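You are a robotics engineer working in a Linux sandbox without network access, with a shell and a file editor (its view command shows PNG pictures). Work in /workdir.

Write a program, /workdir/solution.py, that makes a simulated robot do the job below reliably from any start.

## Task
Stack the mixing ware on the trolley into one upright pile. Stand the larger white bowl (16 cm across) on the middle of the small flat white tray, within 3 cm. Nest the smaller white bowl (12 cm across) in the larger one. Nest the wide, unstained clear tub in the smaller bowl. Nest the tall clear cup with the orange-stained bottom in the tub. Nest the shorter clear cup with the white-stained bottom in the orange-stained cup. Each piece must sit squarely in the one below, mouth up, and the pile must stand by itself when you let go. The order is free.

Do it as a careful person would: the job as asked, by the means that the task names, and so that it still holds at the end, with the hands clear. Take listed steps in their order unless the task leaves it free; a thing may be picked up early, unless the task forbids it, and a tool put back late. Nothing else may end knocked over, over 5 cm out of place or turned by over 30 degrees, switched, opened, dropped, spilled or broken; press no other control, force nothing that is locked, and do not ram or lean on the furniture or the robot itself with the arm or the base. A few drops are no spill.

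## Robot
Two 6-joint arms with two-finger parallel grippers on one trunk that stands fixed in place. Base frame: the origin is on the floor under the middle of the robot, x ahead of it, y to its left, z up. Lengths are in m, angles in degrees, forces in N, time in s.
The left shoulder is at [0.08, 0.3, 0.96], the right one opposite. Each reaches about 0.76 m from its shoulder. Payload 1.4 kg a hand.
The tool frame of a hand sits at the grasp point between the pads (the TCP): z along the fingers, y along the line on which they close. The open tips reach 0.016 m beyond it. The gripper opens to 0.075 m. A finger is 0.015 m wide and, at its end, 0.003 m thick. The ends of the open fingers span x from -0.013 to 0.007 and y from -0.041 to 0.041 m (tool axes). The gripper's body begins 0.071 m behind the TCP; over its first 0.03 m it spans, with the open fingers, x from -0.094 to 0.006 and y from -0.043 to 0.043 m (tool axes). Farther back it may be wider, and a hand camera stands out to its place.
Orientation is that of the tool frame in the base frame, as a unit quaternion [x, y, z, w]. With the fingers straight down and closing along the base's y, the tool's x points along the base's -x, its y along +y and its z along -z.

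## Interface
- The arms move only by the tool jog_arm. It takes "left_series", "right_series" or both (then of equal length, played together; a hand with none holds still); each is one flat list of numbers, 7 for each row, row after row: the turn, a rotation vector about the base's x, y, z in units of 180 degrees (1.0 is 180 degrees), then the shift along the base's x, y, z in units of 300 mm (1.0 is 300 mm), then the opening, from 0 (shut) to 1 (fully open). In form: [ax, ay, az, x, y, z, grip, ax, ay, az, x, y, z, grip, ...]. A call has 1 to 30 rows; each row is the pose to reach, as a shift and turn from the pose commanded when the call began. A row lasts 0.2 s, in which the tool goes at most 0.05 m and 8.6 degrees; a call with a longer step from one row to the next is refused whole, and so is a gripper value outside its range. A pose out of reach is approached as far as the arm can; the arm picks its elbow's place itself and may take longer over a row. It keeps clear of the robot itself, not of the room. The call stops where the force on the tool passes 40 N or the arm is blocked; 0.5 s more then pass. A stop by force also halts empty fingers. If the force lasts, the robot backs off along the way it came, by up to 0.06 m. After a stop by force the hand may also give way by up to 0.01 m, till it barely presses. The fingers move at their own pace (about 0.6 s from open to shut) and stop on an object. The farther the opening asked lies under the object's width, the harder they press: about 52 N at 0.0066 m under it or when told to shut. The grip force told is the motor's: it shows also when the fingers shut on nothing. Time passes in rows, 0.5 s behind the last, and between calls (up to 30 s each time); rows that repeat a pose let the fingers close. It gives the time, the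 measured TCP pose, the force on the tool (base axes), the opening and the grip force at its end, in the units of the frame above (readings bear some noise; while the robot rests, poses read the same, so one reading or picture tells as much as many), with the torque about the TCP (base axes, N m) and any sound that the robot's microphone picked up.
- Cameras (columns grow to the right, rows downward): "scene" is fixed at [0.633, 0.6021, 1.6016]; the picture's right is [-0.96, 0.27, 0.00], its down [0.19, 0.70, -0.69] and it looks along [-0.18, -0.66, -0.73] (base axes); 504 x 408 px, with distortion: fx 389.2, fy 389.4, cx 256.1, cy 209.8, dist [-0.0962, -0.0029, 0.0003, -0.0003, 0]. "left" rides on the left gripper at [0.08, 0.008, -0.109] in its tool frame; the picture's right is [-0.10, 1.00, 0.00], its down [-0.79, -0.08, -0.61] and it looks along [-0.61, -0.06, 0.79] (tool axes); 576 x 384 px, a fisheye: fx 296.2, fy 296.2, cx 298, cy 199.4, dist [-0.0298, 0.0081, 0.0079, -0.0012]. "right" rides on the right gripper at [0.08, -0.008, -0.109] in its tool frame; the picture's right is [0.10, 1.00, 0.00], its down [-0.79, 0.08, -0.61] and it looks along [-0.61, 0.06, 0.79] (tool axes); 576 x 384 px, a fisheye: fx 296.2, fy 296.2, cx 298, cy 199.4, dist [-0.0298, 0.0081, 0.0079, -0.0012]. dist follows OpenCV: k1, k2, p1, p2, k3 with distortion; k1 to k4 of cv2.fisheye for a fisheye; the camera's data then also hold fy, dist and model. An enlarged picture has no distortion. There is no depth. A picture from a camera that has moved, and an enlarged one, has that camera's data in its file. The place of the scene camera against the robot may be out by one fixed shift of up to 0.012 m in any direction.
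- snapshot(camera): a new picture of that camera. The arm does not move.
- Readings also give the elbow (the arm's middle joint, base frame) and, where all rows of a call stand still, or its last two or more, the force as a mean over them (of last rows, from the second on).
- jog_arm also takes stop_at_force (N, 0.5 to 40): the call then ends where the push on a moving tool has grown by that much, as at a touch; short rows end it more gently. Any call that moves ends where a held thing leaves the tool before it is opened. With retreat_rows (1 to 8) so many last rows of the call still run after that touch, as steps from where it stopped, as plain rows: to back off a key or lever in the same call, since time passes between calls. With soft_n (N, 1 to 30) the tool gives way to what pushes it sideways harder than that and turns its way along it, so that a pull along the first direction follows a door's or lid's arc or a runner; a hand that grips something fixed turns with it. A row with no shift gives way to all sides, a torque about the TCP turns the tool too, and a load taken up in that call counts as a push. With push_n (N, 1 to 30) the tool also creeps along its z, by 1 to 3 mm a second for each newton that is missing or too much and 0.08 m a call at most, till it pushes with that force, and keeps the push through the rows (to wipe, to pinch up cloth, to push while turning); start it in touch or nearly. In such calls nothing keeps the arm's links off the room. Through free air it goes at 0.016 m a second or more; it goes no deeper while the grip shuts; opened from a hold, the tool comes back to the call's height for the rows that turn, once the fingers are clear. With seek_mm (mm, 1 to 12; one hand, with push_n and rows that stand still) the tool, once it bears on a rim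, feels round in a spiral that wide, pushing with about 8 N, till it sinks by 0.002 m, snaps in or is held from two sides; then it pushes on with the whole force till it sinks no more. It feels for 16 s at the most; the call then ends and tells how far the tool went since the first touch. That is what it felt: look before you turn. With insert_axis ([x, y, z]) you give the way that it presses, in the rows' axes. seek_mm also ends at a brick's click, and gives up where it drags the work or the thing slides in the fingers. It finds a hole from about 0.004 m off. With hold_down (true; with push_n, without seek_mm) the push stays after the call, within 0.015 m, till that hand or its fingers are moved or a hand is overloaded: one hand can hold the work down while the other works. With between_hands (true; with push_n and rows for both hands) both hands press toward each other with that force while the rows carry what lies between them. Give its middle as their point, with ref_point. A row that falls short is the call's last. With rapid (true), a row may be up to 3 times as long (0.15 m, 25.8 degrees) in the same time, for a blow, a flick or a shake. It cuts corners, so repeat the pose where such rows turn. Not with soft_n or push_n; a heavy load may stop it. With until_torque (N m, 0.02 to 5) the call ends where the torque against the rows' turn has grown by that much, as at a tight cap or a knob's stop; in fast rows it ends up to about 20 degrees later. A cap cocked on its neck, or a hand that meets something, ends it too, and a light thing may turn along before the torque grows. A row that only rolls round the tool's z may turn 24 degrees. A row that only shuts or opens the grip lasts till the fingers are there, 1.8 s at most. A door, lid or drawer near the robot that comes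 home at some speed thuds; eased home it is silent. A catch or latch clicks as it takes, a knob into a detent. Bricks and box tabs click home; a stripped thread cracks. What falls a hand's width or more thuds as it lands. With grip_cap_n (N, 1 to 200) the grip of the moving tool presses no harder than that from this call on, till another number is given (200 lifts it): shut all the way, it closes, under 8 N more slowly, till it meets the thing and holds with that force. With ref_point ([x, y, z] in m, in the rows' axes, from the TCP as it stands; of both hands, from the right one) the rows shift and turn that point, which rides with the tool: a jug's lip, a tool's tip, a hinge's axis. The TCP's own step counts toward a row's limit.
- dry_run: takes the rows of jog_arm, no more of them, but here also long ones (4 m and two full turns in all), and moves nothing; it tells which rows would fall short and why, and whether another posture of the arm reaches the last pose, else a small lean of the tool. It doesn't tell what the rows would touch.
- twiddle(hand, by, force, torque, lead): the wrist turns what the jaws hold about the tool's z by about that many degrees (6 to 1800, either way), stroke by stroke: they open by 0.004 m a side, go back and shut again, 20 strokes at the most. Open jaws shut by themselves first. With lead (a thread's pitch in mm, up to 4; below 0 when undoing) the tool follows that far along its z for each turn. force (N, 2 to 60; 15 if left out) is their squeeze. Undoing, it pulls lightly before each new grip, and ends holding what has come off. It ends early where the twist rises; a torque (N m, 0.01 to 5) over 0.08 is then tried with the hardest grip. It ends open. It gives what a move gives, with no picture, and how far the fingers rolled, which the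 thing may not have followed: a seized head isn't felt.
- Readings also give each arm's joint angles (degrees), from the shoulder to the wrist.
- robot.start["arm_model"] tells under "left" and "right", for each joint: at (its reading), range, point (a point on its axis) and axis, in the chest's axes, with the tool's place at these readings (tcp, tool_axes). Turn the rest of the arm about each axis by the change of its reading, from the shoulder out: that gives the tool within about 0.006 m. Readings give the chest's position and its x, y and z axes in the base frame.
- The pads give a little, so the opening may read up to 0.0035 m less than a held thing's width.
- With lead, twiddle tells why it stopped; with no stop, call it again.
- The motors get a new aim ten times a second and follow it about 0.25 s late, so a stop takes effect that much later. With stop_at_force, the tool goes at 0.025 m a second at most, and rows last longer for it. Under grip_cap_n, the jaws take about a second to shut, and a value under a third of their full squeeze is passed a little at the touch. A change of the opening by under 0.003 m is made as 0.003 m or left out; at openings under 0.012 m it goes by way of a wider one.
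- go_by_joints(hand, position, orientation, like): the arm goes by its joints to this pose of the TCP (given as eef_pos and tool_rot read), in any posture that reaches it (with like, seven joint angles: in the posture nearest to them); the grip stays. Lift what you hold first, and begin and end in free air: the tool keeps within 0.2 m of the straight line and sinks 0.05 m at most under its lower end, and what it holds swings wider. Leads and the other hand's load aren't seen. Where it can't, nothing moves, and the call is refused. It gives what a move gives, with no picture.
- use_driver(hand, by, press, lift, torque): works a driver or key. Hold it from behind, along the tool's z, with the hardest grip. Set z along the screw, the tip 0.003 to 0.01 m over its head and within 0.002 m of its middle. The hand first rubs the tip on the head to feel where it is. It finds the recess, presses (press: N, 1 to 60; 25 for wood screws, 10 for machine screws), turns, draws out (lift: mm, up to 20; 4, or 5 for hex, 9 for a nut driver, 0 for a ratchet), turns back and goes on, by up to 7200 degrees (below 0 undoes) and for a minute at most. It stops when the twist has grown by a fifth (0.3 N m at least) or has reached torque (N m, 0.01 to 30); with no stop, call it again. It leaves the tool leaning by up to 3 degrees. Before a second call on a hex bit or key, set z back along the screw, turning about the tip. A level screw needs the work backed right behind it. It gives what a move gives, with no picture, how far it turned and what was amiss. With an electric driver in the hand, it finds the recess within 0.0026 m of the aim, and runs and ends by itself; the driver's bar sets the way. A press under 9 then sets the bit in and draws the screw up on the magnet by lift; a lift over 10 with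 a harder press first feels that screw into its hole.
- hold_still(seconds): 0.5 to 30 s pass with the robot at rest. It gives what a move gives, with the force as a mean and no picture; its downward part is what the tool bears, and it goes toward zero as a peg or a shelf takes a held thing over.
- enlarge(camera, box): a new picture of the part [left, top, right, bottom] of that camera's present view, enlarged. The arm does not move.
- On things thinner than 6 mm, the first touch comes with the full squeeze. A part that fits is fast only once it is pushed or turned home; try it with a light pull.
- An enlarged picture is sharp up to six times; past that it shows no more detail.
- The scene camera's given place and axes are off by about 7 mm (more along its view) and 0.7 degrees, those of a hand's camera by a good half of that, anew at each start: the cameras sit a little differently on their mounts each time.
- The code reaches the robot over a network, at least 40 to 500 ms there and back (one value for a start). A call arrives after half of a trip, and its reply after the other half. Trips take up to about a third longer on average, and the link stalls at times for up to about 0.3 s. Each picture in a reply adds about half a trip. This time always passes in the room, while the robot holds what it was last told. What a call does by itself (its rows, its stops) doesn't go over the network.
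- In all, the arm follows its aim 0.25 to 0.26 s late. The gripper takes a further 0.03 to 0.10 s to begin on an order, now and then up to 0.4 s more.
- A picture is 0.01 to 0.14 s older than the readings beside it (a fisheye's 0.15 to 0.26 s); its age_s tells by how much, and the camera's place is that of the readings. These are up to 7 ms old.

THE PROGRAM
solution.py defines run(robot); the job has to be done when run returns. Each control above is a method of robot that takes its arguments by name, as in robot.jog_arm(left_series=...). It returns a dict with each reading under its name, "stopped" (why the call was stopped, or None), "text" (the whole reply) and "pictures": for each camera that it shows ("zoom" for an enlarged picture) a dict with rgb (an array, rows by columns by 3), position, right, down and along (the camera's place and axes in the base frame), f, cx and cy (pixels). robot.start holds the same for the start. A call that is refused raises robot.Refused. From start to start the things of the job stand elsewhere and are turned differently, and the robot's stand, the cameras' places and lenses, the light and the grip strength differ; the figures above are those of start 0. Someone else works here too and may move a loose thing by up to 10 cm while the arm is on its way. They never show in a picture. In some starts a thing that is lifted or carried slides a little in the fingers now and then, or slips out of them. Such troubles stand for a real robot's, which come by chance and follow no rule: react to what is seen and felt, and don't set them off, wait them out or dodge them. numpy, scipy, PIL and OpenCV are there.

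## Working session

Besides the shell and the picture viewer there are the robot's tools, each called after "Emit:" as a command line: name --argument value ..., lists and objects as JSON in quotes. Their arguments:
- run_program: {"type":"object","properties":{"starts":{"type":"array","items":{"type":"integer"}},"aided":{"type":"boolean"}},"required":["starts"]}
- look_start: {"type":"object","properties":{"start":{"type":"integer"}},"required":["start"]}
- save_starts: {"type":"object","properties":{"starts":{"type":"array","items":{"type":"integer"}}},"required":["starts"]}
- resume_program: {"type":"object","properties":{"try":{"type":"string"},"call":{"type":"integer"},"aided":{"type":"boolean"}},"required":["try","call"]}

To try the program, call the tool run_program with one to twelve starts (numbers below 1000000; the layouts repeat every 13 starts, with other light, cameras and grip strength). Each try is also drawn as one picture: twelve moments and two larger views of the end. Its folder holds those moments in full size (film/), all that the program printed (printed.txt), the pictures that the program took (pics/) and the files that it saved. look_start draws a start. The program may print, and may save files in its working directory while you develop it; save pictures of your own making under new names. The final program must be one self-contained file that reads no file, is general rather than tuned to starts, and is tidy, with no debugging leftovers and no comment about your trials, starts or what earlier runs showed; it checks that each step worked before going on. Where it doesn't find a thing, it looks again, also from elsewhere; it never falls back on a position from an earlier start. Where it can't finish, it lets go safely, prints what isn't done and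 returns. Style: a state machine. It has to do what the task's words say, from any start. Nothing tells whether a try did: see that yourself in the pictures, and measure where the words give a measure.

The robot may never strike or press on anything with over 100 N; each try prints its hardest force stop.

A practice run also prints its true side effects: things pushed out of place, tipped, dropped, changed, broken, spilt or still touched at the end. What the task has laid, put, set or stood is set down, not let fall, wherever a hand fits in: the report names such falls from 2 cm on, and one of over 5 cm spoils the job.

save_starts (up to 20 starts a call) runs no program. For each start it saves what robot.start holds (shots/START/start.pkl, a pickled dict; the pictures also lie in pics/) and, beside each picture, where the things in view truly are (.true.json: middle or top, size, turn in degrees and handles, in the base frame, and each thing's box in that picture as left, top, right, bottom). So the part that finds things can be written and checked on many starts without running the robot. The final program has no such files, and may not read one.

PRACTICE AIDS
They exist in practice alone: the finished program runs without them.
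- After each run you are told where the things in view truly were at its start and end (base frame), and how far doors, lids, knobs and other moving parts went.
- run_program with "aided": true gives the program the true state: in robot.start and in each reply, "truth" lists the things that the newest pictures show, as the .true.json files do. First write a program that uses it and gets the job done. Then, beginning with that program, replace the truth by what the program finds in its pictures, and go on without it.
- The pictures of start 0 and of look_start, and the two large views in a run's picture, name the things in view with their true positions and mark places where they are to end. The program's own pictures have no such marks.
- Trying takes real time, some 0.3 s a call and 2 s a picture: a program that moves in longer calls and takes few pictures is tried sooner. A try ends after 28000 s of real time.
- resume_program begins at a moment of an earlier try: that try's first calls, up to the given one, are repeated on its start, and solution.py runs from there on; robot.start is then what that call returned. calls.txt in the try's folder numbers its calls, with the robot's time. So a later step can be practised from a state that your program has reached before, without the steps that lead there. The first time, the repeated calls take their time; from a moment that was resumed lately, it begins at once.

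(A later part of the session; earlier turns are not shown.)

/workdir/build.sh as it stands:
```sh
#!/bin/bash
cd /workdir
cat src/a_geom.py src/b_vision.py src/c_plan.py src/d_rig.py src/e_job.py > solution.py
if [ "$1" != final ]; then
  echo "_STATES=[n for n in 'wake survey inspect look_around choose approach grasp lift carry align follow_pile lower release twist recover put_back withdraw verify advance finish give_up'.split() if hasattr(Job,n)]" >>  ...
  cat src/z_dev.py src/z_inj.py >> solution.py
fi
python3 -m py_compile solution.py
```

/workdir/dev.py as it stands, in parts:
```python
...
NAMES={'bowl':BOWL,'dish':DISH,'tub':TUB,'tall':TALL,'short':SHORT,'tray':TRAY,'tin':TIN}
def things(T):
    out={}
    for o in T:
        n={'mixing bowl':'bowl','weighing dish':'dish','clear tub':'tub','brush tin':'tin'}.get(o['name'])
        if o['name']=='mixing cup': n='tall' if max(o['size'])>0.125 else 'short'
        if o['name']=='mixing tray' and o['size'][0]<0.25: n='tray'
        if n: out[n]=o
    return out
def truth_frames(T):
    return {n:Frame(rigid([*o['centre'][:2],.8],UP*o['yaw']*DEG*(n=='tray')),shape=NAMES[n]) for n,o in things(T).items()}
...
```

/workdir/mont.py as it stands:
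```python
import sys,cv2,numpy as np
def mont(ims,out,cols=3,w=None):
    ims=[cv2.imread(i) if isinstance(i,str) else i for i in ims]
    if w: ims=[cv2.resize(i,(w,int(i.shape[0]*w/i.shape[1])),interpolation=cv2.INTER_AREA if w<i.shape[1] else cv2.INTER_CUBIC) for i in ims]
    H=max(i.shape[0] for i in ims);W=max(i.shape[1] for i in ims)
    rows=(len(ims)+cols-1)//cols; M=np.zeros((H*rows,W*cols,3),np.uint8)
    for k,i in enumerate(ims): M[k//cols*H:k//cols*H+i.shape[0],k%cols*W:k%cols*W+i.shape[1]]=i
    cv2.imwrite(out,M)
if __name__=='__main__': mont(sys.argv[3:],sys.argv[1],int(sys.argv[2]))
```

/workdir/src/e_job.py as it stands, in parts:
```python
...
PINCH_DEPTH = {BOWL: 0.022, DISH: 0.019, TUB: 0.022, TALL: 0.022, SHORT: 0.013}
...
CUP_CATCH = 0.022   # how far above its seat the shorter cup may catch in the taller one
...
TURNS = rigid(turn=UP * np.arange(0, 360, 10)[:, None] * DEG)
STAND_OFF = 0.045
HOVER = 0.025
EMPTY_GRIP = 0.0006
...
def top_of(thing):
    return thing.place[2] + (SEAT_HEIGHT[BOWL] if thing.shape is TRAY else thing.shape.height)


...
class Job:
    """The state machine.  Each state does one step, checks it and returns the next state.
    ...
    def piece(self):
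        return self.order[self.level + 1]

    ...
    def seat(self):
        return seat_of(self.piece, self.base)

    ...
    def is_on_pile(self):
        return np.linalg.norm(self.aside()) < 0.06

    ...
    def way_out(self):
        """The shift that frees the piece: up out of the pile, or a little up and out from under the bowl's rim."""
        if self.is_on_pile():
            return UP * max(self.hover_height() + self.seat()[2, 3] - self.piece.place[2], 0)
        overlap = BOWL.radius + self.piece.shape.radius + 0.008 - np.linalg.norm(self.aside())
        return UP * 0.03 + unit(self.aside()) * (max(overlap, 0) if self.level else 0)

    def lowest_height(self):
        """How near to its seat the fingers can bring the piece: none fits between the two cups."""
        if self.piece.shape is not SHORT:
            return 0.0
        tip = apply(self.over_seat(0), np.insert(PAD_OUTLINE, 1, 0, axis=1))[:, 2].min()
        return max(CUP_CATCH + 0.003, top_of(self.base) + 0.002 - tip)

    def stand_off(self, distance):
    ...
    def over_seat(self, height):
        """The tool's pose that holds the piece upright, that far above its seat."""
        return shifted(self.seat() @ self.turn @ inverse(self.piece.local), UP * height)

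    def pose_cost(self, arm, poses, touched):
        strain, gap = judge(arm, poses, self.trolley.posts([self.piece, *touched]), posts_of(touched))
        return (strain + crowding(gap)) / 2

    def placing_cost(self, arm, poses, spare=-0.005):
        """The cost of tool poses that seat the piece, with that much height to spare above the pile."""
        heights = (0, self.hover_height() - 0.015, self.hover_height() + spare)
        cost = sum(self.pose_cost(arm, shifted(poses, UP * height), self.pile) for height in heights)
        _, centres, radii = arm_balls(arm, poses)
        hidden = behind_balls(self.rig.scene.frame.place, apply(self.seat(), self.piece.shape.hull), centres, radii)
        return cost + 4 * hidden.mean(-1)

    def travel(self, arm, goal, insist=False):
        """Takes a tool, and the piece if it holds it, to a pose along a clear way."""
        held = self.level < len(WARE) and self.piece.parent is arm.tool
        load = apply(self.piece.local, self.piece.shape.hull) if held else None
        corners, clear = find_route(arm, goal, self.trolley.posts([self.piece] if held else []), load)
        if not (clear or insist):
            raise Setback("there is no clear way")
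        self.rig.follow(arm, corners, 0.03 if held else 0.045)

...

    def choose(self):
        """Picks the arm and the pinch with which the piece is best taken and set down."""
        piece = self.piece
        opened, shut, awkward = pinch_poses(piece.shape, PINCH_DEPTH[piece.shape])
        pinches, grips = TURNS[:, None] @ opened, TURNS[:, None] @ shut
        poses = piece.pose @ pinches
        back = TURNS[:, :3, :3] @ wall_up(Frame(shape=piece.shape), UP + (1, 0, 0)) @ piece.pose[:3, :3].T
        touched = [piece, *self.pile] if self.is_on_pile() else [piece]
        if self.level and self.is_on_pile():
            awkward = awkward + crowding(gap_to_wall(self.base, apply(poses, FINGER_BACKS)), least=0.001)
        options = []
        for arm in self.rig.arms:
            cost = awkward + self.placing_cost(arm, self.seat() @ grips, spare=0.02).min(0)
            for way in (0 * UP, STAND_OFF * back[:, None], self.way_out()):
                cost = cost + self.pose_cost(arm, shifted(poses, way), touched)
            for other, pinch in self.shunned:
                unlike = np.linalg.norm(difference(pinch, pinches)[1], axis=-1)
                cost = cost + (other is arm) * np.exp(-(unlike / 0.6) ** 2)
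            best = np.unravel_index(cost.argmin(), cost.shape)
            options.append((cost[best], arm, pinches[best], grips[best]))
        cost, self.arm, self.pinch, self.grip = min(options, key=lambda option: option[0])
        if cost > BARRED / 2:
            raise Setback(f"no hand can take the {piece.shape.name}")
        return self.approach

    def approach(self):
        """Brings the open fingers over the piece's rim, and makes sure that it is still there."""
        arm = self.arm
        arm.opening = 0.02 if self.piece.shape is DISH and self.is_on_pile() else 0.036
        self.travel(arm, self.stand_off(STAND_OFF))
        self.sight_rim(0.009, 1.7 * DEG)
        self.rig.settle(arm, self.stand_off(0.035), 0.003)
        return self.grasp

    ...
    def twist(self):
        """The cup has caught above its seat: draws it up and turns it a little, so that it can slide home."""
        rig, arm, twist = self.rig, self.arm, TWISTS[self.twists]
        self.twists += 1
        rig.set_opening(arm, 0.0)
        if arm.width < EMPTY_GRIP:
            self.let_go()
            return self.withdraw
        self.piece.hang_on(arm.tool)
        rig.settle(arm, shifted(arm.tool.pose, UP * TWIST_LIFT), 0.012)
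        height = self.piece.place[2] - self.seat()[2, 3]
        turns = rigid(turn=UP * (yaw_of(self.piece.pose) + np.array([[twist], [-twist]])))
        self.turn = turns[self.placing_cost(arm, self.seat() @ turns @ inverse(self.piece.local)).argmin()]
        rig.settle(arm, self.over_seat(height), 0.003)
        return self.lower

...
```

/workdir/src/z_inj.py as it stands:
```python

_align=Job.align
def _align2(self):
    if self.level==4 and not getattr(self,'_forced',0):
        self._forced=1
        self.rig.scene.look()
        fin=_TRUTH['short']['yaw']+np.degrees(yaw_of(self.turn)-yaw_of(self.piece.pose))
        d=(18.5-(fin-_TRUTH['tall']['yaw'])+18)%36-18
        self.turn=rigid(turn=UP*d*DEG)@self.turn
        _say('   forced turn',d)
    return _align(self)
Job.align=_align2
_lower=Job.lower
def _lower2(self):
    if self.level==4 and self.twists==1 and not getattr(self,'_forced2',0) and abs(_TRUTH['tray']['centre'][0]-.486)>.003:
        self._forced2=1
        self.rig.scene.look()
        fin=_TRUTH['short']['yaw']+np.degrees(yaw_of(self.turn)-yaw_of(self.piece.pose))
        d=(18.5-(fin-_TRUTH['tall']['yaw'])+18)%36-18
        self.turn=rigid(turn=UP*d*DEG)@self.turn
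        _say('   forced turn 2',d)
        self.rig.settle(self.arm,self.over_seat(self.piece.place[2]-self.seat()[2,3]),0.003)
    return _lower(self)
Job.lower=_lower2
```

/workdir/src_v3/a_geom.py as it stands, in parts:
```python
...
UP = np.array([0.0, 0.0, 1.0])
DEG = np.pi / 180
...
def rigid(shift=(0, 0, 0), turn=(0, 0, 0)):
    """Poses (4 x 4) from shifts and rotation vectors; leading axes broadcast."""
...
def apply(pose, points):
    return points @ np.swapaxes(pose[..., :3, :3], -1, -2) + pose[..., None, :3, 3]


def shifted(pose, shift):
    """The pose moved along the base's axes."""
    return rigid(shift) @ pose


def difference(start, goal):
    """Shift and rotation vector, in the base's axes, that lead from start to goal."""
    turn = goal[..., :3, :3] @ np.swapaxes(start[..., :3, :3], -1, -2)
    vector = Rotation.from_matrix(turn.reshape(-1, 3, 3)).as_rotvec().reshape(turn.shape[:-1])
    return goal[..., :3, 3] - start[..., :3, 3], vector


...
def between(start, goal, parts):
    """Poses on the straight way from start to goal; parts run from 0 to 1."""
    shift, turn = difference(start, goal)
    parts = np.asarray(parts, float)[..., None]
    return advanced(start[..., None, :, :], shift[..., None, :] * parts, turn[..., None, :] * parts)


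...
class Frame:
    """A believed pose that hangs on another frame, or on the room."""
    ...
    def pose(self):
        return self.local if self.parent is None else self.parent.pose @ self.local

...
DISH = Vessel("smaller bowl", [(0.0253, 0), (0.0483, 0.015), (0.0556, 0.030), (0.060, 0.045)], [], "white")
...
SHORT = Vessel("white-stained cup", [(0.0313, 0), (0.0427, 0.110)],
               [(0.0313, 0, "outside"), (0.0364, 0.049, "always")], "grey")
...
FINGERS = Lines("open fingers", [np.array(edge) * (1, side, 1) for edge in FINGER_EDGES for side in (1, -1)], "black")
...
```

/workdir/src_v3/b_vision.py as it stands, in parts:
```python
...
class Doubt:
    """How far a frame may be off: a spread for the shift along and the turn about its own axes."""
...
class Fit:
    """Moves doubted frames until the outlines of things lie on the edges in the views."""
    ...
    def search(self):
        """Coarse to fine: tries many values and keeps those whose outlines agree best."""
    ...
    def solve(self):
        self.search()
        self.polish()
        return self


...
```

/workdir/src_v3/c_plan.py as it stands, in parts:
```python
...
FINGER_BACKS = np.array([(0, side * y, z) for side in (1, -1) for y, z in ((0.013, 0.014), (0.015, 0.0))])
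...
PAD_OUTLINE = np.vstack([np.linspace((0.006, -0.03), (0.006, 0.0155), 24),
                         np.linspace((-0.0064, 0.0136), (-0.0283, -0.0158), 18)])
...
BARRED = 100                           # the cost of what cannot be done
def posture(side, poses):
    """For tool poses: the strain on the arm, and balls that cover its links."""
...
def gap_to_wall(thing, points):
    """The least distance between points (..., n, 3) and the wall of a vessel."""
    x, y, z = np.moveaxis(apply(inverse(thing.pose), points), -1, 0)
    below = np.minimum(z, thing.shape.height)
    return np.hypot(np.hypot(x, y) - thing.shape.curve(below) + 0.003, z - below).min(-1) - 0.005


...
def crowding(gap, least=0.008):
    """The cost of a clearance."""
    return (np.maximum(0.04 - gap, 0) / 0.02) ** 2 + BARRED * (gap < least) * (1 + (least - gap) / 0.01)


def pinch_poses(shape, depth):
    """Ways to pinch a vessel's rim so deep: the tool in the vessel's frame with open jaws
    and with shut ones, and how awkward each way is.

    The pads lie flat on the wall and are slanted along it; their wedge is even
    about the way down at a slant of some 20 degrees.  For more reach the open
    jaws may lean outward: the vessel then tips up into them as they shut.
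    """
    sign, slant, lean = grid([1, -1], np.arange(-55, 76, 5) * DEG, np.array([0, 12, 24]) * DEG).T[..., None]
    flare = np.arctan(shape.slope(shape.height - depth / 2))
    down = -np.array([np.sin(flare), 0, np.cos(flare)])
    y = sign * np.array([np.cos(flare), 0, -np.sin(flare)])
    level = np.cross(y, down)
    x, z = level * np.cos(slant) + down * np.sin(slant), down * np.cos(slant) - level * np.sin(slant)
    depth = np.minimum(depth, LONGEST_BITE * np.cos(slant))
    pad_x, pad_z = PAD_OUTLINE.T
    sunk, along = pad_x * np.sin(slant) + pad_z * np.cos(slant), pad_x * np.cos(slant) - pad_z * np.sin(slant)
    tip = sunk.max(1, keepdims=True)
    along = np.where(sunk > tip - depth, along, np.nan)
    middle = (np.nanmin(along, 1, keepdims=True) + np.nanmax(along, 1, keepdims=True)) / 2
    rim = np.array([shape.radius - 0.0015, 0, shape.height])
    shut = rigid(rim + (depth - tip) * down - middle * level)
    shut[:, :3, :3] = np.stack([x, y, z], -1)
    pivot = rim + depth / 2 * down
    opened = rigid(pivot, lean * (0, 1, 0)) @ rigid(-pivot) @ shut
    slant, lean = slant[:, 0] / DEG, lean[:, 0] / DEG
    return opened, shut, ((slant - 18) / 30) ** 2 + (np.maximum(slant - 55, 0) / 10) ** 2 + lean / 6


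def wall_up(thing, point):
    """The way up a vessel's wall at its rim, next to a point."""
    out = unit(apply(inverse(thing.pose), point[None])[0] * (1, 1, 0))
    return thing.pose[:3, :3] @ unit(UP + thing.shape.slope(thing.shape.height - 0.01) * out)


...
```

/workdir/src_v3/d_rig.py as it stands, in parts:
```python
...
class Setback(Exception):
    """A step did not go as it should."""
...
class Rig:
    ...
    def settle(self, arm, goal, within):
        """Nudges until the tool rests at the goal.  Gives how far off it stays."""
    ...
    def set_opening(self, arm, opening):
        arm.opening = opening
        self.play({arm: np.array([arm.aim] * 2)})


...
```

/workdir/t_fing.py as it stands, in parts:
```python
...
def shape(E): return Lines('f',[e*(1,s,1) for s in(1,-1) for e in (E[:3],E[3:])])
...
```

```bash
cd /workdir; python3 t_tw.py '033_start303' | cut -c1-210; grep -n "forced\|== twist\|== release\|== withdraw\|== verify" runs/033_start303/dev.txt | tail -20
```

```text
runs/033_start303
202        cmd [-0. -1. -2.] [ 0.  0. -0.] w4.1 tcp [ 326.   38. 1009.] | sh [360  71 945] t0 y-140 ta [359  71 913] t0 y130 tu [358  67 889] t0 y89
203 releas cmd [0. 0. 0.] [0. 0. 0.] w28.1 tcp [ 326.   38. 1009.] | sh [359  70 938] t1 y-140 ta [359  70 913] t1 y130 tu [358  67 889] t1 y89
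205 twist  cmd [0. 0. 0.] [0. 0. 0.] w1.9 tcp [ 327.   38. 1009.] | sh [363  69 937] t1 y-147 ta [364  69 912] t0 y123 tu [359  67 888] t0 y89
206        cmd [ 0.  0. 65.] [0. 0. 0.] w1.8 tcp [ 326.   38. 1074.] | sh [ 362   69 1002] t1 y-147 ta [362  70 912] t0 y122 tu [359  67 888] t0 y89
207        cmd [-5.  9.  0.] [  0.   0. -17.] w1.8 tcp [ 322.   44. 1071.] | sh [361  63 998] t3 y-164 ta [362  70 912] t0 y121 tu [359  67 889] t0 y89
208        cmd [-2.  4.  3.] [-1. -0. -0.] w1.8 tcp [ 321.   48. 1077.] | sh [ 360   66 1003] t3 y-164 ta [362  70 912] t0 y122 tu [359  67 889] t0 y89
210        cmd [  6. -10.  -0.] [ 0.  0. 17.] w1.8 tcp [ 324.   41. 1075.] | sh [ 359   71 1003] t2 y-148 ta [362  70 912] t0 y122 tu [359  67 889] t0 y89
211        cmd [ 3. -4.  1.] [ 0. -0.  1.] w1.8 tcp [ 327.   38. 1077.] | sh [ 363   69 1005] t2 y-148 ta [362  70 912] t0 y122 tu [359  67 889] t0 y89
215        cmd [ -4.  -0. -51.] [ 0. -2.  3.] w1.8 tcp [ 324.   36. 1023.] | sh [361  70 952] t1 y-145 ta [362  70 912] t0 y122 tu [359  67 889] t0 y89
219        cmd [-2.  2. -9.] [-1. -1.  1.] w1.8 tcp [ 324.   37. 1015.] | sh [361  70 944] t1 y-144 ta [361  70 913] t0 y122 tu [359  67 889] t0 y89
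220 releas cmd [0. 0. 0.] [0. 0. 0.] w27.8 tcp [ 324.   37. 1015.] | sh [362  70 937] t1 y-145 ta [362  70 912] t0 y122 tu [359  67 889] t0 y89
222 twist  cmd [0. 0. 0.] [0. 0. 0.] w1.5 tcp [ 324.   37. 1015.] | sh [362  70 937] t1 y-145 ta [362  70 912] t0 y121 tu [359  67 889] t0 y89
223        cmd [ 0.  0. 65.] [ 0.  0. -0.] w1.5 tcp [ 322.   38. 1081.] | sh [ 359   70 1004] t1 y-144 ta [360  72 912] t0 y121 tu [359  67 889] t0 y89
227        cmd [  2.  -0. -50.] [ 0. -0.  0.] w1.5 tcp [ 324.   36. 1031.] | sh [361  69 953] t1 y-144 ta [360  71 913] t0 y121 tu [359  67 889] t0 y89
231        cmd [ -0.   1. -11.] [-0. -1. -0.] w1.5 tcp [ 323.   38. 1020.] | sh [361  71 943] t0 y-144 ta [360  71 912] t0 y121 tu [359  67 889] t0 y89
232 releas cmd [0. 0. 0.] [0. 0. 0.] w27.5 tcp [ 323.   38. 1020.] | sh [361  71 936] t1 y-143 ta [360  72 912] t0 y121 tu [359  67 889] t0 y89
234 twist  cmd [0. 0. 0.] [0. 0. 0.] w0.0 tcp [ 324.   38. 1020.] | sh [361  71 936] t1 y-143 ta [360  72 912] t0 y121 tu [359  67 889] t0 y89
235        cmd [0. 0. 0.] [0. 0. 0.] w28.0 tcp [ 324.   38. 1020.] | sh [361  71 936] t1 y-143 ta [360  72 912] t0 y121 tu [359  67 889] t0 y89
236 withdr cmd [-4. -3. 50.] [-0.  0. -0.] w28.0 tcp [ 321.   36. 1072.] | sh [361  71 936] t1 y-143 ta [360  72 912] t0 y121 tu [359  67 889] t0 y89
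237        cmd [-70. 254.  46.] [-2.  8.  8.] w28.0 tcp [ 250.  290. 1114.] | sh [361  71 936] t1 y-143 ta [360  72 912] t0 y121 tu [359  67 889] t0 y89
73:== verify level 0
123:== release level 1
125:== withdraw level 1
129:== verify level 1
186:== release level 2
188:== withdraw level 2
192:== verify level 2
253:== release level 3
255:== withdraw level 3
259:== verify level 3
293:   forced turn 9.267795040848455
316:== release level 4
319:== twist level 4
324:   forced turn 2 16.811866559342434
337:== release level 4
340:== twist level 4
353:== release level 4
356:== twist level 4
359:== withdraw level 4
363:== verify level 4
```

```bash
cd /workdir && cat hist.py | head -30; cat dev.py | head -60; cat t_plan.py | head -40
```

```text
"""hist.py RUN : when did things move (truth)"""
from dev import *
L,P=pickle.load(open(glob.glob(f'runs/{sys.argv[1]}*')[0]+'/log.pkl','rb')); last={}
for i,(k,kw,rep) in enumerate(L):
    for o in rep.get('truth') or []:
        if 'tube' in o['name'] or 'rag' in o['name']: continue
        key=(o['name'],o['size'][0]); c=np.array(o['centre'])
        if key in last and np.abs(last[key]-c).max()>.0025 and (len(sys.argv)<3 or any(a in o['name'] for a in sys.argv[2:])) and key!=('flat brush',.232): print(i,k,key,last[key]*1e3,'->',c*1e3,o['tilt'])
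        last[key]=c
"""offline helpers"""
import pickle,glob,os,sys,json,time
from mont import mont
for _f in sorted(glob.glob('/workdir/src/[a-h]_*.py')):
    if 'explore' not in _f: exec(compile(open(_f).read(),_f,'exec'))
np.set_printoptions(precision=1,suppress=True,linewidth=170)
NAMES={'bowl':BOWL,'dish':DISH,'tub':TUB,'tall':TALL,'short':SHORT,'tray':TRAY,'tin':TIN}
def things(T):
    out={}
    for o in T:
        n={'mixing bowl':'bowl','weighing dish':'dish','clear tub':'tub','brush tin':'tin'}.get(o['name'])
        if o['name']=='mixing cup': n='tall' if max(o['size'])>0.125 else 'short'
        if o['name']=='mixing tray' and o['size'][0]<0.25: n='tray'
        if n: out[n]=o
    return out
def truth_frames(T):
    return {n:Frame(rigid([*o['centre'][:2],.8],UP*o['yaw']*DEG*(n=='tray')),shape=NAMES[n]) for n,o in things(T).items()}
def tool_of(rep,h):
    return rigid(rep[h+'_eef_pos'],Rotation.from_quat(rep[h+'_tool_rot']).as_rotvec())
def overlay(view,ths,k=1.0,text=''):
    im=cv2.resize(view.picture['rgb'][...,::-1],None,fx=k,fy=k,interpolation=cv2.INTER_CUBIC)
    for j,t in enumerate(ths):
        for u in Trace(view,t,72).pixels: cv2.circle(im,(int((u[0]+.5)*k),int((u[1]+.5)*k)),1,[(255,0,0),(0,0,255),(0,160,0),(255,0,255)][j%4],-1)
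    cv2.putText(im,text,(4,16),0,.5,(0,255,255),1)
    return im
from dev import *
class R: pass
def put(a,P): a.read=a.aim=P.copy(); a.tool.local=P.copy()
rng=np.random.default_rng(int(sys.argv[1]) if len(sys.argv)>1 else 0)
for i in [0,1,2,3,4,5,6,7,8,9,11,12]:
    r=R(); r.start=pickle.load(open(f'shots/{i}/start.pkl','rb')); j=Job(r)
    T=truth_frames(json.load(open(f'shots/{i}/pics/000_scene.true.json'))['things'])
    for n,f in T.items(): j.trolley.things[f.shape].local=f.local; j.rig.known.append(j.trolley.things[f.shape])
    out=str(i); t0=time.time(); info=[]
    def follow(arm,corners,step):
        P=np.concatenate([arm.tool.pose[None],corners]); Q=between(P[:-1],P[1:],np.linspace(0,1,20)).reshape(-1,4,4)
        held=j.piece.parent is not None
        load=apply(j.piece.local,j.piece.shape.hull) if held else None
        s,g=judge(arm,Q,j.trolley.posts([j.piece] if held else []),load=load)
        info.append('%2.0f'%(g[8:-8].min()*1e3)+('h%3.0f'%((apply(Q,load)[...,2].min(1).max()-.8)*1e3) if held else '')+('!' if s.max()>100 else ''))
        put(arm,corners[-1])
    j.rig.follow=follow
    for j.level in range(5):
        for a in j.rig.arms: put(a,a.home)
        info.clear()
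        try:
            j.choose(); a=j.arm; P=j.piece.pose@j.pinch
            j.travel(a,j.stand_off(STAND_OFF)); put(a,P); j.piece.hang_on(a.tool); put(a,shifted(P,UP*.03))
            j.carry(); put(a,j.over_seat(0)); j.piece.hang_on(None); put(a,j.stand_off(.05)); j.travel(a,a.home)
        except Setback as e: info.append('SB '+str(e))
        out+=' | %s t%2.0f s%3.0f %s'%(a.name[0],np.degrees(np.arccos(-P[2,2])),np.degrees(np.arcsin(-P[2,0])),' '.join(info))
        j.piece.parent=None; j.piece.local=j.seat()
    print(out,'%.0fs'%(time.time()-t0))
```

```bash
cd /workdir && cat > t_moves.py <<'EOF'
from dev import *
for d in sorted(glob.glob('runs/*/log.pkl')):
    try: L,P=pickle.load(open(d,'rb'))
    except Exception: continue
    last={}
    for i,(k,kw,rep) in enumerate(L):
        for n,o in things(rep.get('truth') or []).items():
            c=np.array(o['centre'])
            if n in last and .02<np.hypot(*(last[n]-c)[:2])<.11 and abs(last[n][2]-c[2])<.0015 and c[2]-.8<NAMES[n].height/2+.003 if n!='tray' else n in last and np.hypot(*(last[n]-c)[:2])>.02:
                r=min(np.hypot(c[0]-.08,c[1]-s*.3) for s in(1,-1)); r0=min(np.hypot(last[n][0]-.08,last[n][1]-s*.3) for s in(1,-1))
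                print(d[5:-8],i,n,(last[n][:2]*1e3).round(),'->',(c[:2]*1e3).round(),'move %.0f r %.0f -> %.0f'%(np.hypot(*(last[n]-c)[:2])*1e3,r0*1e3,r*1e3))
            last[n]=c
EOF
python3 t_moves.py
```

```text
004_start1 76 tub [ 470. -180.] -> [ 520. -196.] move 52 r 408 -> 452
006_start6 165 short [726. 266.] -> [749. 325.] move 63 r 647 -> 669
006_start6 166 short [749. 325.] -> [756. 345.] move 21 r 669 -> 677
007_start4 130 tall [ 560. -110.] -> [494. -55.] move 86 r 516 -> 481
007_start6 97 tub [ 470. -130.] -> [494. -54.] move 80 r 425 -> 482
007_start8 52 dish [476. 181.] -> [538. 173.] move 63 r 413 -> 475
008_start23 57 dish [429. 190.] -> [380. 219.] move 57 r 366 -> 311
010_start28 60 dish [547. 230.] -> [588. 272.] move 59 r 472 -> 509
011_start29 87 dish [428. 178.] -> [500. 172.] move 72 r 369 -> 439
011_start32 118 tub [ 470. -130.] -> [406. -81.] move 81 r 425 -> 393
012_start40 167 short [685. 205.] -> [736. 290.] move 99 r 612 -> 656
012_start41 57 dish [547. 230.] -> [567. 285.] move 59 r 472 -> 487
012_start41 58 dish [567. 285.] -> [576. 309.] move 26 r 487 -> 496
012_start46 54 dish [520. 200.] -> [575. 179.] move 59 r 451 -> 510
013_start46 55 dish [520. 200.] -> [570. 229.] move 58 r 451 -> 495
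013_start55 92 dish [428. 178.] -> [493. 142.] move 74 r 369 -> 442
013_start56 92 tub [ 420. -130.] -> [440. -71.] move 62 r 380 -> 427
019_start112 165 short [676. 209.] -> [616. 244.] move 69 r 603 -> 539
019_start115 59 dish [536. 194.] -> [581. 234.] move 60 r 468 -> 505
022_start45 203 tall [ 610. -110.] -> [ 539. -133.] move 75 r 563 -> 488
022_start48 117 tall [614. -77.] -> [521. -87.] move 94 r 579 -> 490
023_start42 87 tub [ 520. -180.] -> [ 474. -202.] move 51 r 456 -> 406
024_start40 54 dish [470. 200.] -> [529. 212.] move 60 r 403 -> 458
024_start42 65 dish [428. 178.] -> [478. 208.] move 58 r 369 -> 408
024_start48 152 tall [614. -77.] -> [ 559. -112.] move 65 r 579 -> 515
025_start42 114 tub [ 520. -180.] -> [ 459. -157.] move 65 r 456 -> 405
025_start43 196 tall [ 560. -110.] -> [481. -78.] move 85 r 516 -> 458
025_start46 97 dish [473. 132.] -> [459. 160.] move 31 r 427 -> 404
025_start50 19 short [725. 188.] -> [751. 255.] move 72 r 655 -> 673
026_start39 55 dish [484. 186.] -> [536. 187.] move 52 r 420 -> 470
026_start40 138 bowl [482. 197.] -> [461. 197.] move 21 r 415 -> 395
026_start40 980 bowl [301. 202.] -> [290. 185.] move 20 r 242 -> 239
026_start40 1053 bowl [292. 191.] -> [281. 170.] move 24 r 238 -> 239
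026_start40 1192 bowl [277. 170.] -> [267. 150.] move 22 r 236 -> 240
026_start42 122 tub [ 520. -180.] -> [ 426. -174.] move 94 r 456 -> 368
026_start50 90 tub [ 520. -180.] -> [ 468. -144.] move 63 r 456 -> 418
027_start43 86 tub [ 420. -130.] -> [419. -76.] move 54 r 380 -> 406
033_start305 128 tall [ 610. -110.] -> [ 578. -151.] move 52 r 563 -> 520
033_start310 19 short [725. 188.] -> [821. 179.] move 96 r 655 -> 751
```

```bash
cd /workdir && cat > t_far.py <<'EOF'
from dev import *
import re
src=open('src/c_plan.py').read()
class R: pass
def put(a,P): a.read=a.aim=P.copy(); a.tool.local=P.copy()
def mk(leans):
    body=re.search(r'def pinch_poses.*?\n\n\n',src,re.S).group(0).replace('np.array([0, 12, 24])','np.array(%r)'%(leans,))
    exec(body,globals())
r=R(); r.start=pickle.load(open('shots/11/start.pkl','rb')); 
for name,level,spots in (('short',4,[(.76,.19),(.78,.19),(.80,.19),(.821,.179),(.83,.27),(.79,.10),(.79,.0)]),('tall',3,[(.72,-.16),(.76,-.16),(.74,-.08)]),('bowl',0,[(.77,.03),(.80,.03),(.83,.03)])):
  for xy in spots:
    out='%s %s r%.3f'%(name,xy,np.hypot(xy[0]-.08,abs(xy[1])-.3))
    for leans in ([0,12,24],[36],[48],[60]):
        mk(leans); j=Job(r)
        T=truth_frames(json.load(open('shots/11/pics/000_scene.true.json'))['things'])
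        for n,f in T.items(): j.trolley.things[f.shape].local=f.local; j.rig.known.append(j.trolley.things[f.shape])
        for a in j.rig.arms: put(a,a.home)
        for j.level in range(level): j.piece.local=j.seat()
        j.level=level; j.piece.local=rigid((*xy,.8))
        try:
            j.choose(); P=j.piece.pose@j.pinch; s=posture(j.arm.side,P)[0]
            out+=' | %s %s pitch%3.0f strain%4.1f'%(leans[-1],j.arm.name[0],np.degrees(np.arccos(-P[2,2])),s)
        except Setback as e: out+=' | %s ---'%leans[-1]+' '*17
    print(out,flush=True)
EOF
python3 t_far.py
```

```text
short (0.76, 0.19) r0.689 | 24 l pitch 65 strain 0.0 | 36 l pitch 65 strain 0.0 | 48 l pitch 65 strain 0.0 | 60 l pitch 65 strain 0.0
short (0.78, 0.19) r0.709 | 24 l pitch 64 strain 0.0 | 36 l pitch 64 strain 0.0 | 48 l pitch 64 strain 0.0 | 60 l pitch 64 strain 0.0
short (0.8, 0.19) r0.728 | 24 l pitch 73 strain 0.3 | 36 l pitch 73 strain 0.3 | 48 l pitch 73 strain 0.3 | 60 l pitch 73 strain 0.3
short (0.821, 0.179) r0.751 | 24 ---                  | 36 ---                  | 48 ---                  | 60 ---                 
short (0.83, 0.27) r0.751 | 24 ---                  | 36 ---                  | 48 ---                  | 60 ---                 
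short (0.79, 0.1) r0.738 | 24 l pitch 73 strain 0.6 | 36 l pitch 73 strain 0.6 | 48 l pitch 73 strain 0.6 | 60 l pitch 73 strain 0.6
short (0.79, 0.0) r0.771 | 24 ---                  | 36 ---                  | 48 ---                  | 60 ---                 
tall (0.72, -0.16) r0.655 | 24 r pitch 60 strain 0.0 | 36 r pitch 60 strain 0.0 | 48 r pitch 60 strain 0.0 | 60 r pitch 60 strain 0.0
tall (0.76, -0.16) r0.694 | 24 r pitch 70 strain 0.0 | 36 r pitch 70 strain 0.0 | 48 r pitch 70 strain 0.0 | 60 r pitch 70 strain 0.0
tall (0.74, -0.08) r0.696 | 24 r pitch 70 strain 0.0 | 36 r pitch 70 strain 0.0 | 48 r pitch 70 strain 0.0 | 60 r pitch 70 strain 0.0
bowl (0.77, 0.03) r0.741 | 24 l pitch 55 strain 0.5 | 36 l pitch 55 strain 0.5 | 48 l pitch 55 strain 0.5 | 60 l pitch 55 strain 0.5
bowl (0.8, 0.03) r0.769 | 24 l pitch 55 strain 0.9 | 36 l pitch 55 strain 0.9 | 48 l pitch 55 strain 0.9 | 60 l pitch 55 strain 0.9
bowl (0.83, 0.03) r0.797 | 24 ---                  | 36 ---                  | 48 ---                  | 60 ---                 
```

```bash
cd /workdir && sed -i 's/exec(body,globals())/exec(body,Job.choose.__globals__)/' t_far.py && python3 t_far.py
```

```text
short (0.76, 0.19) r0.689 | 24 l pitch 65 strain 0.0 | 36 l pitch 61 strain 0.0 | 48 l pitch 68 strain 0.0 | 60 l pitch 75 strain 0.0
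short (0.78, 0.19) r0.709 | 24 l pitch 64 strain 0.0 | 36 l pitch 61 strain 0.0 | 48 l pitch 68 strain 0.0 | 60 l pitch 75 strain 0.0
short (0.8, 0.19) r0.728 | 24 l pitch 73 strain 0.3 | 36 l pitch 65 strain 0.1 | 48 l pitch 68 strain 0.0 | 60 l pitch 75 strain 0.0
short (0.821, 0.179) r0.751 | 24 ---                  | 36 l pitch 75 strain 1.0 | 48 l pitch 70 strain 0.3 | 60 l pitch 75 strain 0.1
short (0.83, 0.27) r0.751 | 24 ---                  | 36 ---                  | 48 ---                  | 60 l pitch 76 strain 1.4
short (0.79, 0.1) r0.738 | 24 l pitch 73 strain 0.6 | 36 l pitch 68 strain 0.2 | 48 l pitch 68 strain 0.0 | 60 l pitch 75 strain 0.0
short (0.79, 0.0) r0.771 | 24 ---                  | 36 ---                  | 48 ---                  | 60 l pitch 75 strain 0.2
tall (0.72, -0.16) r0.655 | 24 r pitch 60 strain 0.0 | 36 r pitch 58 strain 0.0 | 48 r pitch 65 strain 0.0 | 60 r pitch 73 strain 0.0
tall (0.76, -0.16) r0.694 | 24 r pitch 70 strain 0.0 | 36 r pitch 58 strain 0.0 | 48 r pitch 65 strain 0.0 | 60 r pitch 73 strain 0.0
tall (0.74, -0.08) r0.696 | 24 r pitch 70 strain 0.0 | 36 r pitch 61 strain 0.0 | 48 r pitch 65 strain 0.0 | 60 r pitch 73 strain 0.0
bowl (0.77, 0.03) r0.741 | 24 l pitch 55 strain 0.5 | 36 l pitch 62 strain 0.0 | 48 ---                  | 60 ---                 
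bowl (0.8, 0.03) r0.769 | 24 l pitch 55 strain 0.9 | 36 l pitch 62 strain 0.0 | 48 ---                  | 60 ---                 
bowl (0.83, 0.03) r0.797 | 24 ---                  | 36 l pitch 62 strain 0.8 | 48 ---                  | 60 ---                 
```

```bash
cd /workdir && python3 - <<'EOF'
def edit(p,pairs):
    s=open(p).read()
    for a,b in pairs:
        assert s.count(a)==1,(a,s.count(a)); s=s.replace(a,b)
    open(p,'w').write(s)
edit('src/c_plan.py',[
('def pinch_poses(shape, depth):','def pinch_poses(shape, depth, leans):'),
('''    about the way down at a slant of some 20 degrees.  For more reach the open
    jaws may lean outward: the vessel then tips up into them as they shut.
''','''    about the way down at a slant of some 20 degrees.  For more reach the open
    jaws may lean outward by the leans: the vessel then tips up into them as they shut.
'''),
('np.array([0, 12, 24]) * DEG).T[..., None]','leans).T[..., None]'),
])
edit('src/e_job.py',[
('''STAND_OFF = 0.045
''','''# How far the open jaws lean: as a rule, and for a piece that is out of reach otherwise.
LEANS = np.array([[0, 12, 24], [36, 48, 60]]) * DEG
STAND_OFF = 0.045
'''),
('''    def lowest_height(self):
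        """How near to its seat the fingers can bring the piece: none fits between the two cups."""
        if self.piece.shape is not SHORT:
            return 0.0
        tip = apply(self.over_seat(0), np.insert(PAD_OUTLINE, 1, 0, axis=1))[:, 2].min()
        return max(CUP_CATCH + 0.003, top_of(self.base) + 0.002 - tip)
''','''    def room_below(self, pose):
        """How far the tool can sink from a pose before its fingers come to the pile's top rim."""
        return apply(pose, np.insert(PAD_OUTLINE, 1, 0, axis=1))[:, 2].min() - top_of(self.base) - 0.002

    def lowest_height(self):
        """How near to its seat the fingers can bring the piece: none fits between the two cups."""
        if self.piece.shape is not SHORT:
            return 0.0
        return max(CUP_CATCH + 0.003, -self.room_below(self.over_seat(0)))
'''),
('''    def choose(self):
        """Picks the arm and the pinch with which the piece is best taken and set down."""
        piece = self.piece
        opened, shut, awkward = pinch_poses(piece.shape, PINCH_DEPTH[piece.shape])
        pinches, grips = TURNS[:, None] @ opened, TURNS[:, None] @ shut
        poses = piece.pose @ pinches
        back = TURNS[:, :3, :3] @ wall_up(Frame(shape=piece.shape), UP + (1, 0, 0)) @ piece.pose[:3, :3].T
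        touched = [piece, *self.pile] if self.is_on_pile() else [piece]
        if self.level and self.is_on_pile():
            awkward = awkward + crowding(gap_to_wall(self.base, apply(poses, FINGER_BACKS)), least=0.001)
        options = []
        for arm in self.rig.arms:
            cost = awkward + self.placing_cost(arm, self.seat() @ grips, spare=0.02).min(0)
            for way in (0 * UP, STAND_OFF * back[:, None], self.way_out()):
                cost = cost + self.pose_cost(arm, shifted(poses, way), touched)
            for other, pinch in self.shunned:
                unlike = np.linalg.norm(difference(pinch, pinches)[1], axis=-1)
                cost = cost + (other is arm) * np.exp(-(unlike / 0.6) ** 2)
            best = np.unravel_index(cost.argmin(), cost.shape)
            options.append((cost[best], arm, pinches[best], grips[best]))
        cost, self.arm, self.pinch, self.grip = min(options, key=lambda option: option[0])
        if cost > BARRED / 2:
            raise Setback(f"no hand can take the {piece.shape.name}")
        return self.approach
''','''    def choose(self):
        """Picks the arm and the pinch with which the piece is best taken and set down."""
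        for leans in LEANS[:1] if self.is_on_pile() else LEANS:
            cost, self.arm, self.pinch, self.grip = self.best_pinch(leans)
            if cost < BARRED / 2:
                return self.approach
        raise Setback(f"no hand can take the {self.piece.shape.name}")
'''),
('''    def travel(self, arm, goal, insist=False):
''','''    def best_pinch(self, leans):
        """The cheapest way to take the piece and seat it: its cost, the arm, and the open and the shut tool."""
        piece = self.piece
        opened, shut, awkward = pinch_poses(piece.shape, PINCH_DEPTH[piece.shape], leans)
        pinches, grips = TURNS[:, None] @ opened, TURNS[:, None] @ shut
        poses = piece.pose @ pinches
        back = TURNS[:, :3, :3] @ wall_up(Frame(shape=piece.shape), UP + (1, 0, 0)) @ piece.pose[:3, :3].T
        touched = [piece, *self.pile] if self.is_on_pile() else [piece]
        if self.level and self.is_on_pile():
            awkward = awkward + crowding(gap_to_wall(self.base, apply(poses, FINGER_BACKS)), least=0.001)
        options = []
        for arm in self.rig.arms:
            cost = awkward + self.placing_cost(arm, self.seat() @ grips, spare=0.02).min(0)
            for way in (0 * UP, STAND_OFF * back[:, None], self.way_out()):
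                cost = cost + self.pose_cost(arm, shifted(poses, way), touched)
            for other, pinch in self.shunned:
                unlike = np.linalg.norm(difference(pinch, pinches)[1], axis=-1)
                cost = cost + (other is arm) * np.exp(-(unlike / 0.6) ** 2)
            best = np.unravel_index(cost.argmin(), cost.shape)
            options.append((cost[best], arm, pinches[best], grips[best]))
        return min(options, key=lambda option: option[0])

    def travel(self, arm, goal, insist=False):
'''),
('''        arm = self.arm
        arm.opening = 0.02 if self.piece.shape is DISH and self.is_on_pile() else 0.036
''','''        arm, lean = self.arm, np.linalg.norm(difference(self.pinch, self.grip)[1])
        arm.opening = 0.02 if self.piece.shape is DISH and self.is_on_pile() else 0.036 / np.cos(lean)
'''),
('''        self.twists += 1
        rig.set_opening(arm, 0.0)
''','''        self.twists += 1
        rig.settle(arm, shifted(arm.tool.pose, -UP * max(self.room_below(arm.tool.pose), 0)), 0.002)
        rig.set_opening(arm, 0.0)
'''),
])
EOF
cat src/z_dev.py | head -70; sed -n 1,30p runs/033_start310/calls.txt
```

```text
# ======================= DEV HOOKS (not in the final file) =======================
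import pickle as _pk, time as _time, traceback as _tb
np.set_printoptions(precision=1, suppress=True, linewidth=170)
_SH={'bowl':BOWL,'dish':DISH,'tub':TUB,'tall':TALL,'short':SHORT,'tray':TRAY,'tin':TIN}
_NM={v:k for k,v in _SH.items()}; _NM[FINGERS]='fingers'; _NM[SHORT_RIM]='rim'
_LOG=[]; _TRUTH={}; _OUT=open('dev.txt','w'); _PICS=[]; _ST={'job':None,'n':0,'state':''}
def _say(*a): print(*a,file=_OUT,flush=True)
def _truth(rep):
    for o in rep.get('truth') or []:
        n={'mixing bowl':'bowl','weighing dish':'dish','clear tub':'tub','brush tin':'tin'}.get(o['name'])
        if o['name']=='mixing cup': n='tall' if max(o['size'])>0.125 else 'short'
        if o['name']=='mixing tray' and o['size'][0]<0.25: n='tray'
        if n: _TRUTH[n]=o
class _Proxy:
    def __init__(s,r): s._r=r; s.start=r.start; s.Refused=r.Refused; _LOG.append(('start',{},r.start)); _truth(r.start)
    def __getattr__(s,k):
        f=getattr(s._r,k)
        def g(**kw):
            rep=f(**kw); _ST['n']+=1; _LOG.append((k,kw,rep)); _truth(rep)
            for p in rep.get('pictures',{}).values(): p['n']=_ST['n']
            if k=='jog_arm':
                for a in _ST['job'].rig.arms:
                    if a.name+'_series' in kw:
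                        r=np.array(kw[a.name+'_series'][-7:]); sh,tu=difference(advanced(a.aim,r[3:6]*.3,r[:3]*np.pi),a.reading(rep))
                        _say('   #%d t%.1f jog %s rows %d'%(_ST['n'],rep['time'],a.name[0],len(kw[a.name+'_series'])//7),np.array(rep[a.name+'_eef_pos'])*1e3,'lag',sh*1e3,'%.1f'%np.degrees(np.linalg.norm(tu)),'F',rep[a.name+'_contact_force'],'w %.4f %.0f'%(rep[a.name+'_grip_width'],rep[a.name+'_gripper_force']),rep['stopped'] or '',*[str(v)[:70] for kk,v in rep.items() if 'out of reach' in kk or 'sound' in kk or 'hear' in kk])
            return rep
        return g
def _desc(t):
    n=_NM[t.shape]; c=apply(t.pose,t.shape.middle[None]*(t.shape is not TRAY))[0]
    s='%s %s lean %.1f'%(n,c*1e3,np.degrees(lean_of(t.pose)))
    if n in _TRUTH: s+=' (true %s tilt %s err %s)'%(np.array(_TRUTH[n]['centre'])*1e3,_TRUTH[n]['tilt'],(c-_TRUTH[n]['centre'])*1e3)
    return s
_polish=Fit.polish
def _polish2(self,*a,**k):
    r=_polish(self,*a,**k)
    sup=[]
    if not self.sights or self.sights[0][1].shape is SHORT_RIM: return r
    for v,t in self.sights:
        tr=Trace(v,t,72)
        if len(tr.pixels)>=10 or len(self.sights)<3: sup.append('%s %.2f/%.1f'%(_NM[t.shape],tr.support(),tr.share))
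    d=self.doubts[0]; who=_NM.get(d.frame.shape,'cam/tool'); x=np.zeros(6); x[d.open]=self.values[:d.open.sum()]
    v=self.sights[0][0]
    _say('   #%s fit %s in %s'%(v.picture.get('n',0),who,'scene' if v.camera.parent is None else 'hand'+('Z' if 'model' not in v.picture else '')),x[:3]*1e3,np.degrees(x[3:]),' '.join(sup),'|',_desc(self.sights[0][1]) if len({id(t) for _,t in self.sights})==1 and self.sights[0][1].shape is not FINGERS else '')
    for v in {id(w):w for w,_ in self.sights}.values():
        _PICS.append((v.picture.get('n',0),_ST['state'],[Trace(w,t,72).pixels.astype(np.float32) for w,t in self.sights if w is v],[(_NM[t.shape],t.pose.copy()) for w,t in self.sights if w is v],v.camera.pose.copy(),v.picture))
    return r
Fit.polish=_polish2
def _wrap(name):
    f=getattr(Job,name)
    def g(self,*a,**k):
        _ST['state']=name; _say('==',name,'level',self.level)
        try: r=f(self,*a,**k)
        except Exception as e:
            _say('!! SETBACK',name,'level',self.level,repr(e)); print('SB',name,self.level,str(e)[:90]); raise
        if name=='choose' and r==self.approach:
            P=self.piece.pose@self.pinch; _say('   arm',self.arm.name,'at',P[:3,3]*1e3,'z',(P[:3,2]*100).round(),'x',(P[:3,0]*100).round())
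        if name in('twist','follow_pile','look_around'): print(name,self.level)
        if name in('inspect',):
            for t in self.rig.known: _say('     ',_desc(t))
            if self.setbacks: _say('   setbacks',self.setbacks)
        return r
    g.__name__=name; setattr(Job,name,g)
for _n in _STATES: _wrap(_n)
_init=Job.__init__
def _init2(self,robot): _ST['job']=self; _init(self,robot)
Job.__init__=_init2
_run=run
def run(robot):
1 4.9 s jog_arm
2 5.0 s snapshot
3 7.8 s enlarge
4 8.2 s enlarge
5 8.7 s enlarge
6 9.2 s enlarge
7 9.7 s enlarge
8 10.2 s enlarge
9 10.7 s enlarge
10 11.1 s snapshot
11 11.5 s snapshot
12 12.0 s enlarge
13 12.2 s enlarge
14 12.4 s enlarge
15 12.6 s enlarge
16 12.8 s enlarge
17 13.1 s enlarge
18 13.3 s enlarge
19 18.0 s jog_arm
20 18.1 s snapshot
21 19.5 s jog_arm
22 20.5 s jog_arm
23 21.9 s jog_arm
24 22.0 s snapshot
25 23.3 s jog_arm
26 24.3 s jog_arm
27 25.5 s jog_arm
28 26.7 s jog_arm
29 28.1 s jog_arm
30 29.5 s jog_arm
```

```bash
cd /workdir && cp src/z_inj.py inj_catch.py && cat > inj_resume.py <<'EOF'

class _Fake:
    def __init__(s,r,start): s._r=r; s.start=start; s.Refused=r.Refused
    def __getattr__(s,k): return getattr(s._r,k)
def _wake(self):
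    for arm in self.rig.arms:
        Fit([(arm.eye.first, Frame(parent=arm.tool, shape=FINGERS))], [Doubt(arm.eye.frame, 0.003, 0.3 * DEG)]).solve()
        self.rig.set_opening(arm,0.036)
    return self.survey
Job.wake=_wake
_run2=run
def run(robot):
    s=robot.start; ser={}
    for n,side in(('left',1),('right',-1)):
        P=rigid(s[n+'_eef_pos'],Rotation.from_quat(s[n+'_tool_rot']).as_rotvec())
        H=rigid((0.26, 0.30 * side, 1.11), UP * -28 * DEG * side) @ rigid(turn=(0, 148 * DEG, 0))
        U=shifted(P,UP*max(0,1.1-P[2,3]))
        C=np.vstack([between(P,U,np.arange(1,7)/6),between(U,H,np.minimum(np.arange(1,25)/22,1))])
        sh,tu=difference(P,C); ser[n+'_series']=np.column_stack([tu/np.pi,sh/.3,np.ones(30)]).ravel().tolist()
    st=dict(robot.jog_arm(**ser)); st['pictures']={}
    for c in('left','right','scene'):
        r=robot.snapshot(camera=c); st['pictures'][c]=r['pictures'][c]; st['truth']=r.get('truth')
    _run2(_Fake(robot,st))
EOF
cp inj_resume.py src/z_inj.py && ./build.sh
```

```text
(no output)
```

Emit:
resume_program --try "033_start310" --call 19 --aided true

```text
start 310: the program ran to its end; ended at 371 s after 373 calls; force stops 0; side effects: taboret cup tipped; picture: runs/034_start310/film.png
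truly, at the start (base frame, m): mixing bowl middle [0.714, 0.017, 0.826], turned 95.0 degrees; mixing tray middle [0.486, 0.008, 0.806], turned 23.0 degrees; weighing dish middle [0.536, 0.194, 0.823], turned -90.0 degrees; clear tub middle [0.52, -0.18, 0.85], turned 90.0 degrees; mixing cup middle [0.66, -0.16, 0.87], turned 90.0 degrees; mixing cup middle [0.725, 0.188, 0.855], turned -110.0 degrees; flat brush middle [0.417, -0.376, 0.805], turned 94.0 degrees; flat brush middle [0.461, 0.336, 0.912], turned -96.0 degrees; paint tube middle [0.548, -0.284, 0.812], turned 173.0 degrees; paint tube middle [0.55, -0.364, 0.812], turned -171.0 degrees; round brush middle [0.482, 0.331, 0.906], turned -94.0 degrees; brush tin middle [0.484, 0.353, 0.862], turned 90.0 degrees; flat brush middle [0.493, 0.336, 0.898], turned -93.0 degrees; flat brush middle [0.504, 0.335, 0.905], turned -92.0 degrees; paint tube middle [0.582, -0.442, 0.812], turned -173.0 degrees; paint tube middle [0.604, -0.52, 0.812], turned 151.0 degrees
truly, at the end (base frame, m): mixing bowl middle [0.484, 0.007, 0.838], turned 105.0 degrees; mixing tray middle [0.486, 0.008, 0.806], turned 23.0 degrees; weighing dish middle [0.483, 0.006, 0.839], turned -86.0 degrees; clear tub middle [0.483, 0.006, 0.889], turned 110.0 degrees; mixing cup middle [0.485, 0.008, 0.913], turned 111.0 degrees; flat brush middle [0.461, 0.336, 0.912], turned -96.0 degrees; flat brush middle [0.472, 0.338, 0.896], turned -95.0 degrees; round brush middle [0.482, 0.331, 0.906], turned -94.0 degrees; flat brush middle [0.493, 0.336, 0.898], turned -93.0 degrees; flat brush middle [0.504, 0.335, 0.905], turned -92.0 degrees; brush tin middle [0.484, 0.353, 0.862], turned 90.0 degrees; flat brush middle [0.417, -0.376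, 0.805], turned 94.0 degrees; paint tube middle [0.548, -0.284, 0.812], turned 173.0 degrees; paint tube middle [0.55, -0.364, 0.812], turned -171.0 degrees
SB grasp 4 the white-stained cup is not in the fingers
SB grasp 4 the white-stained cup is not in the fingers
look_around 4
look_around 4
Stopped: the white-stained cup is nowhere to be seen.
Not done: the white-stained cup does not sit in its place on the orange-stained cup.
```

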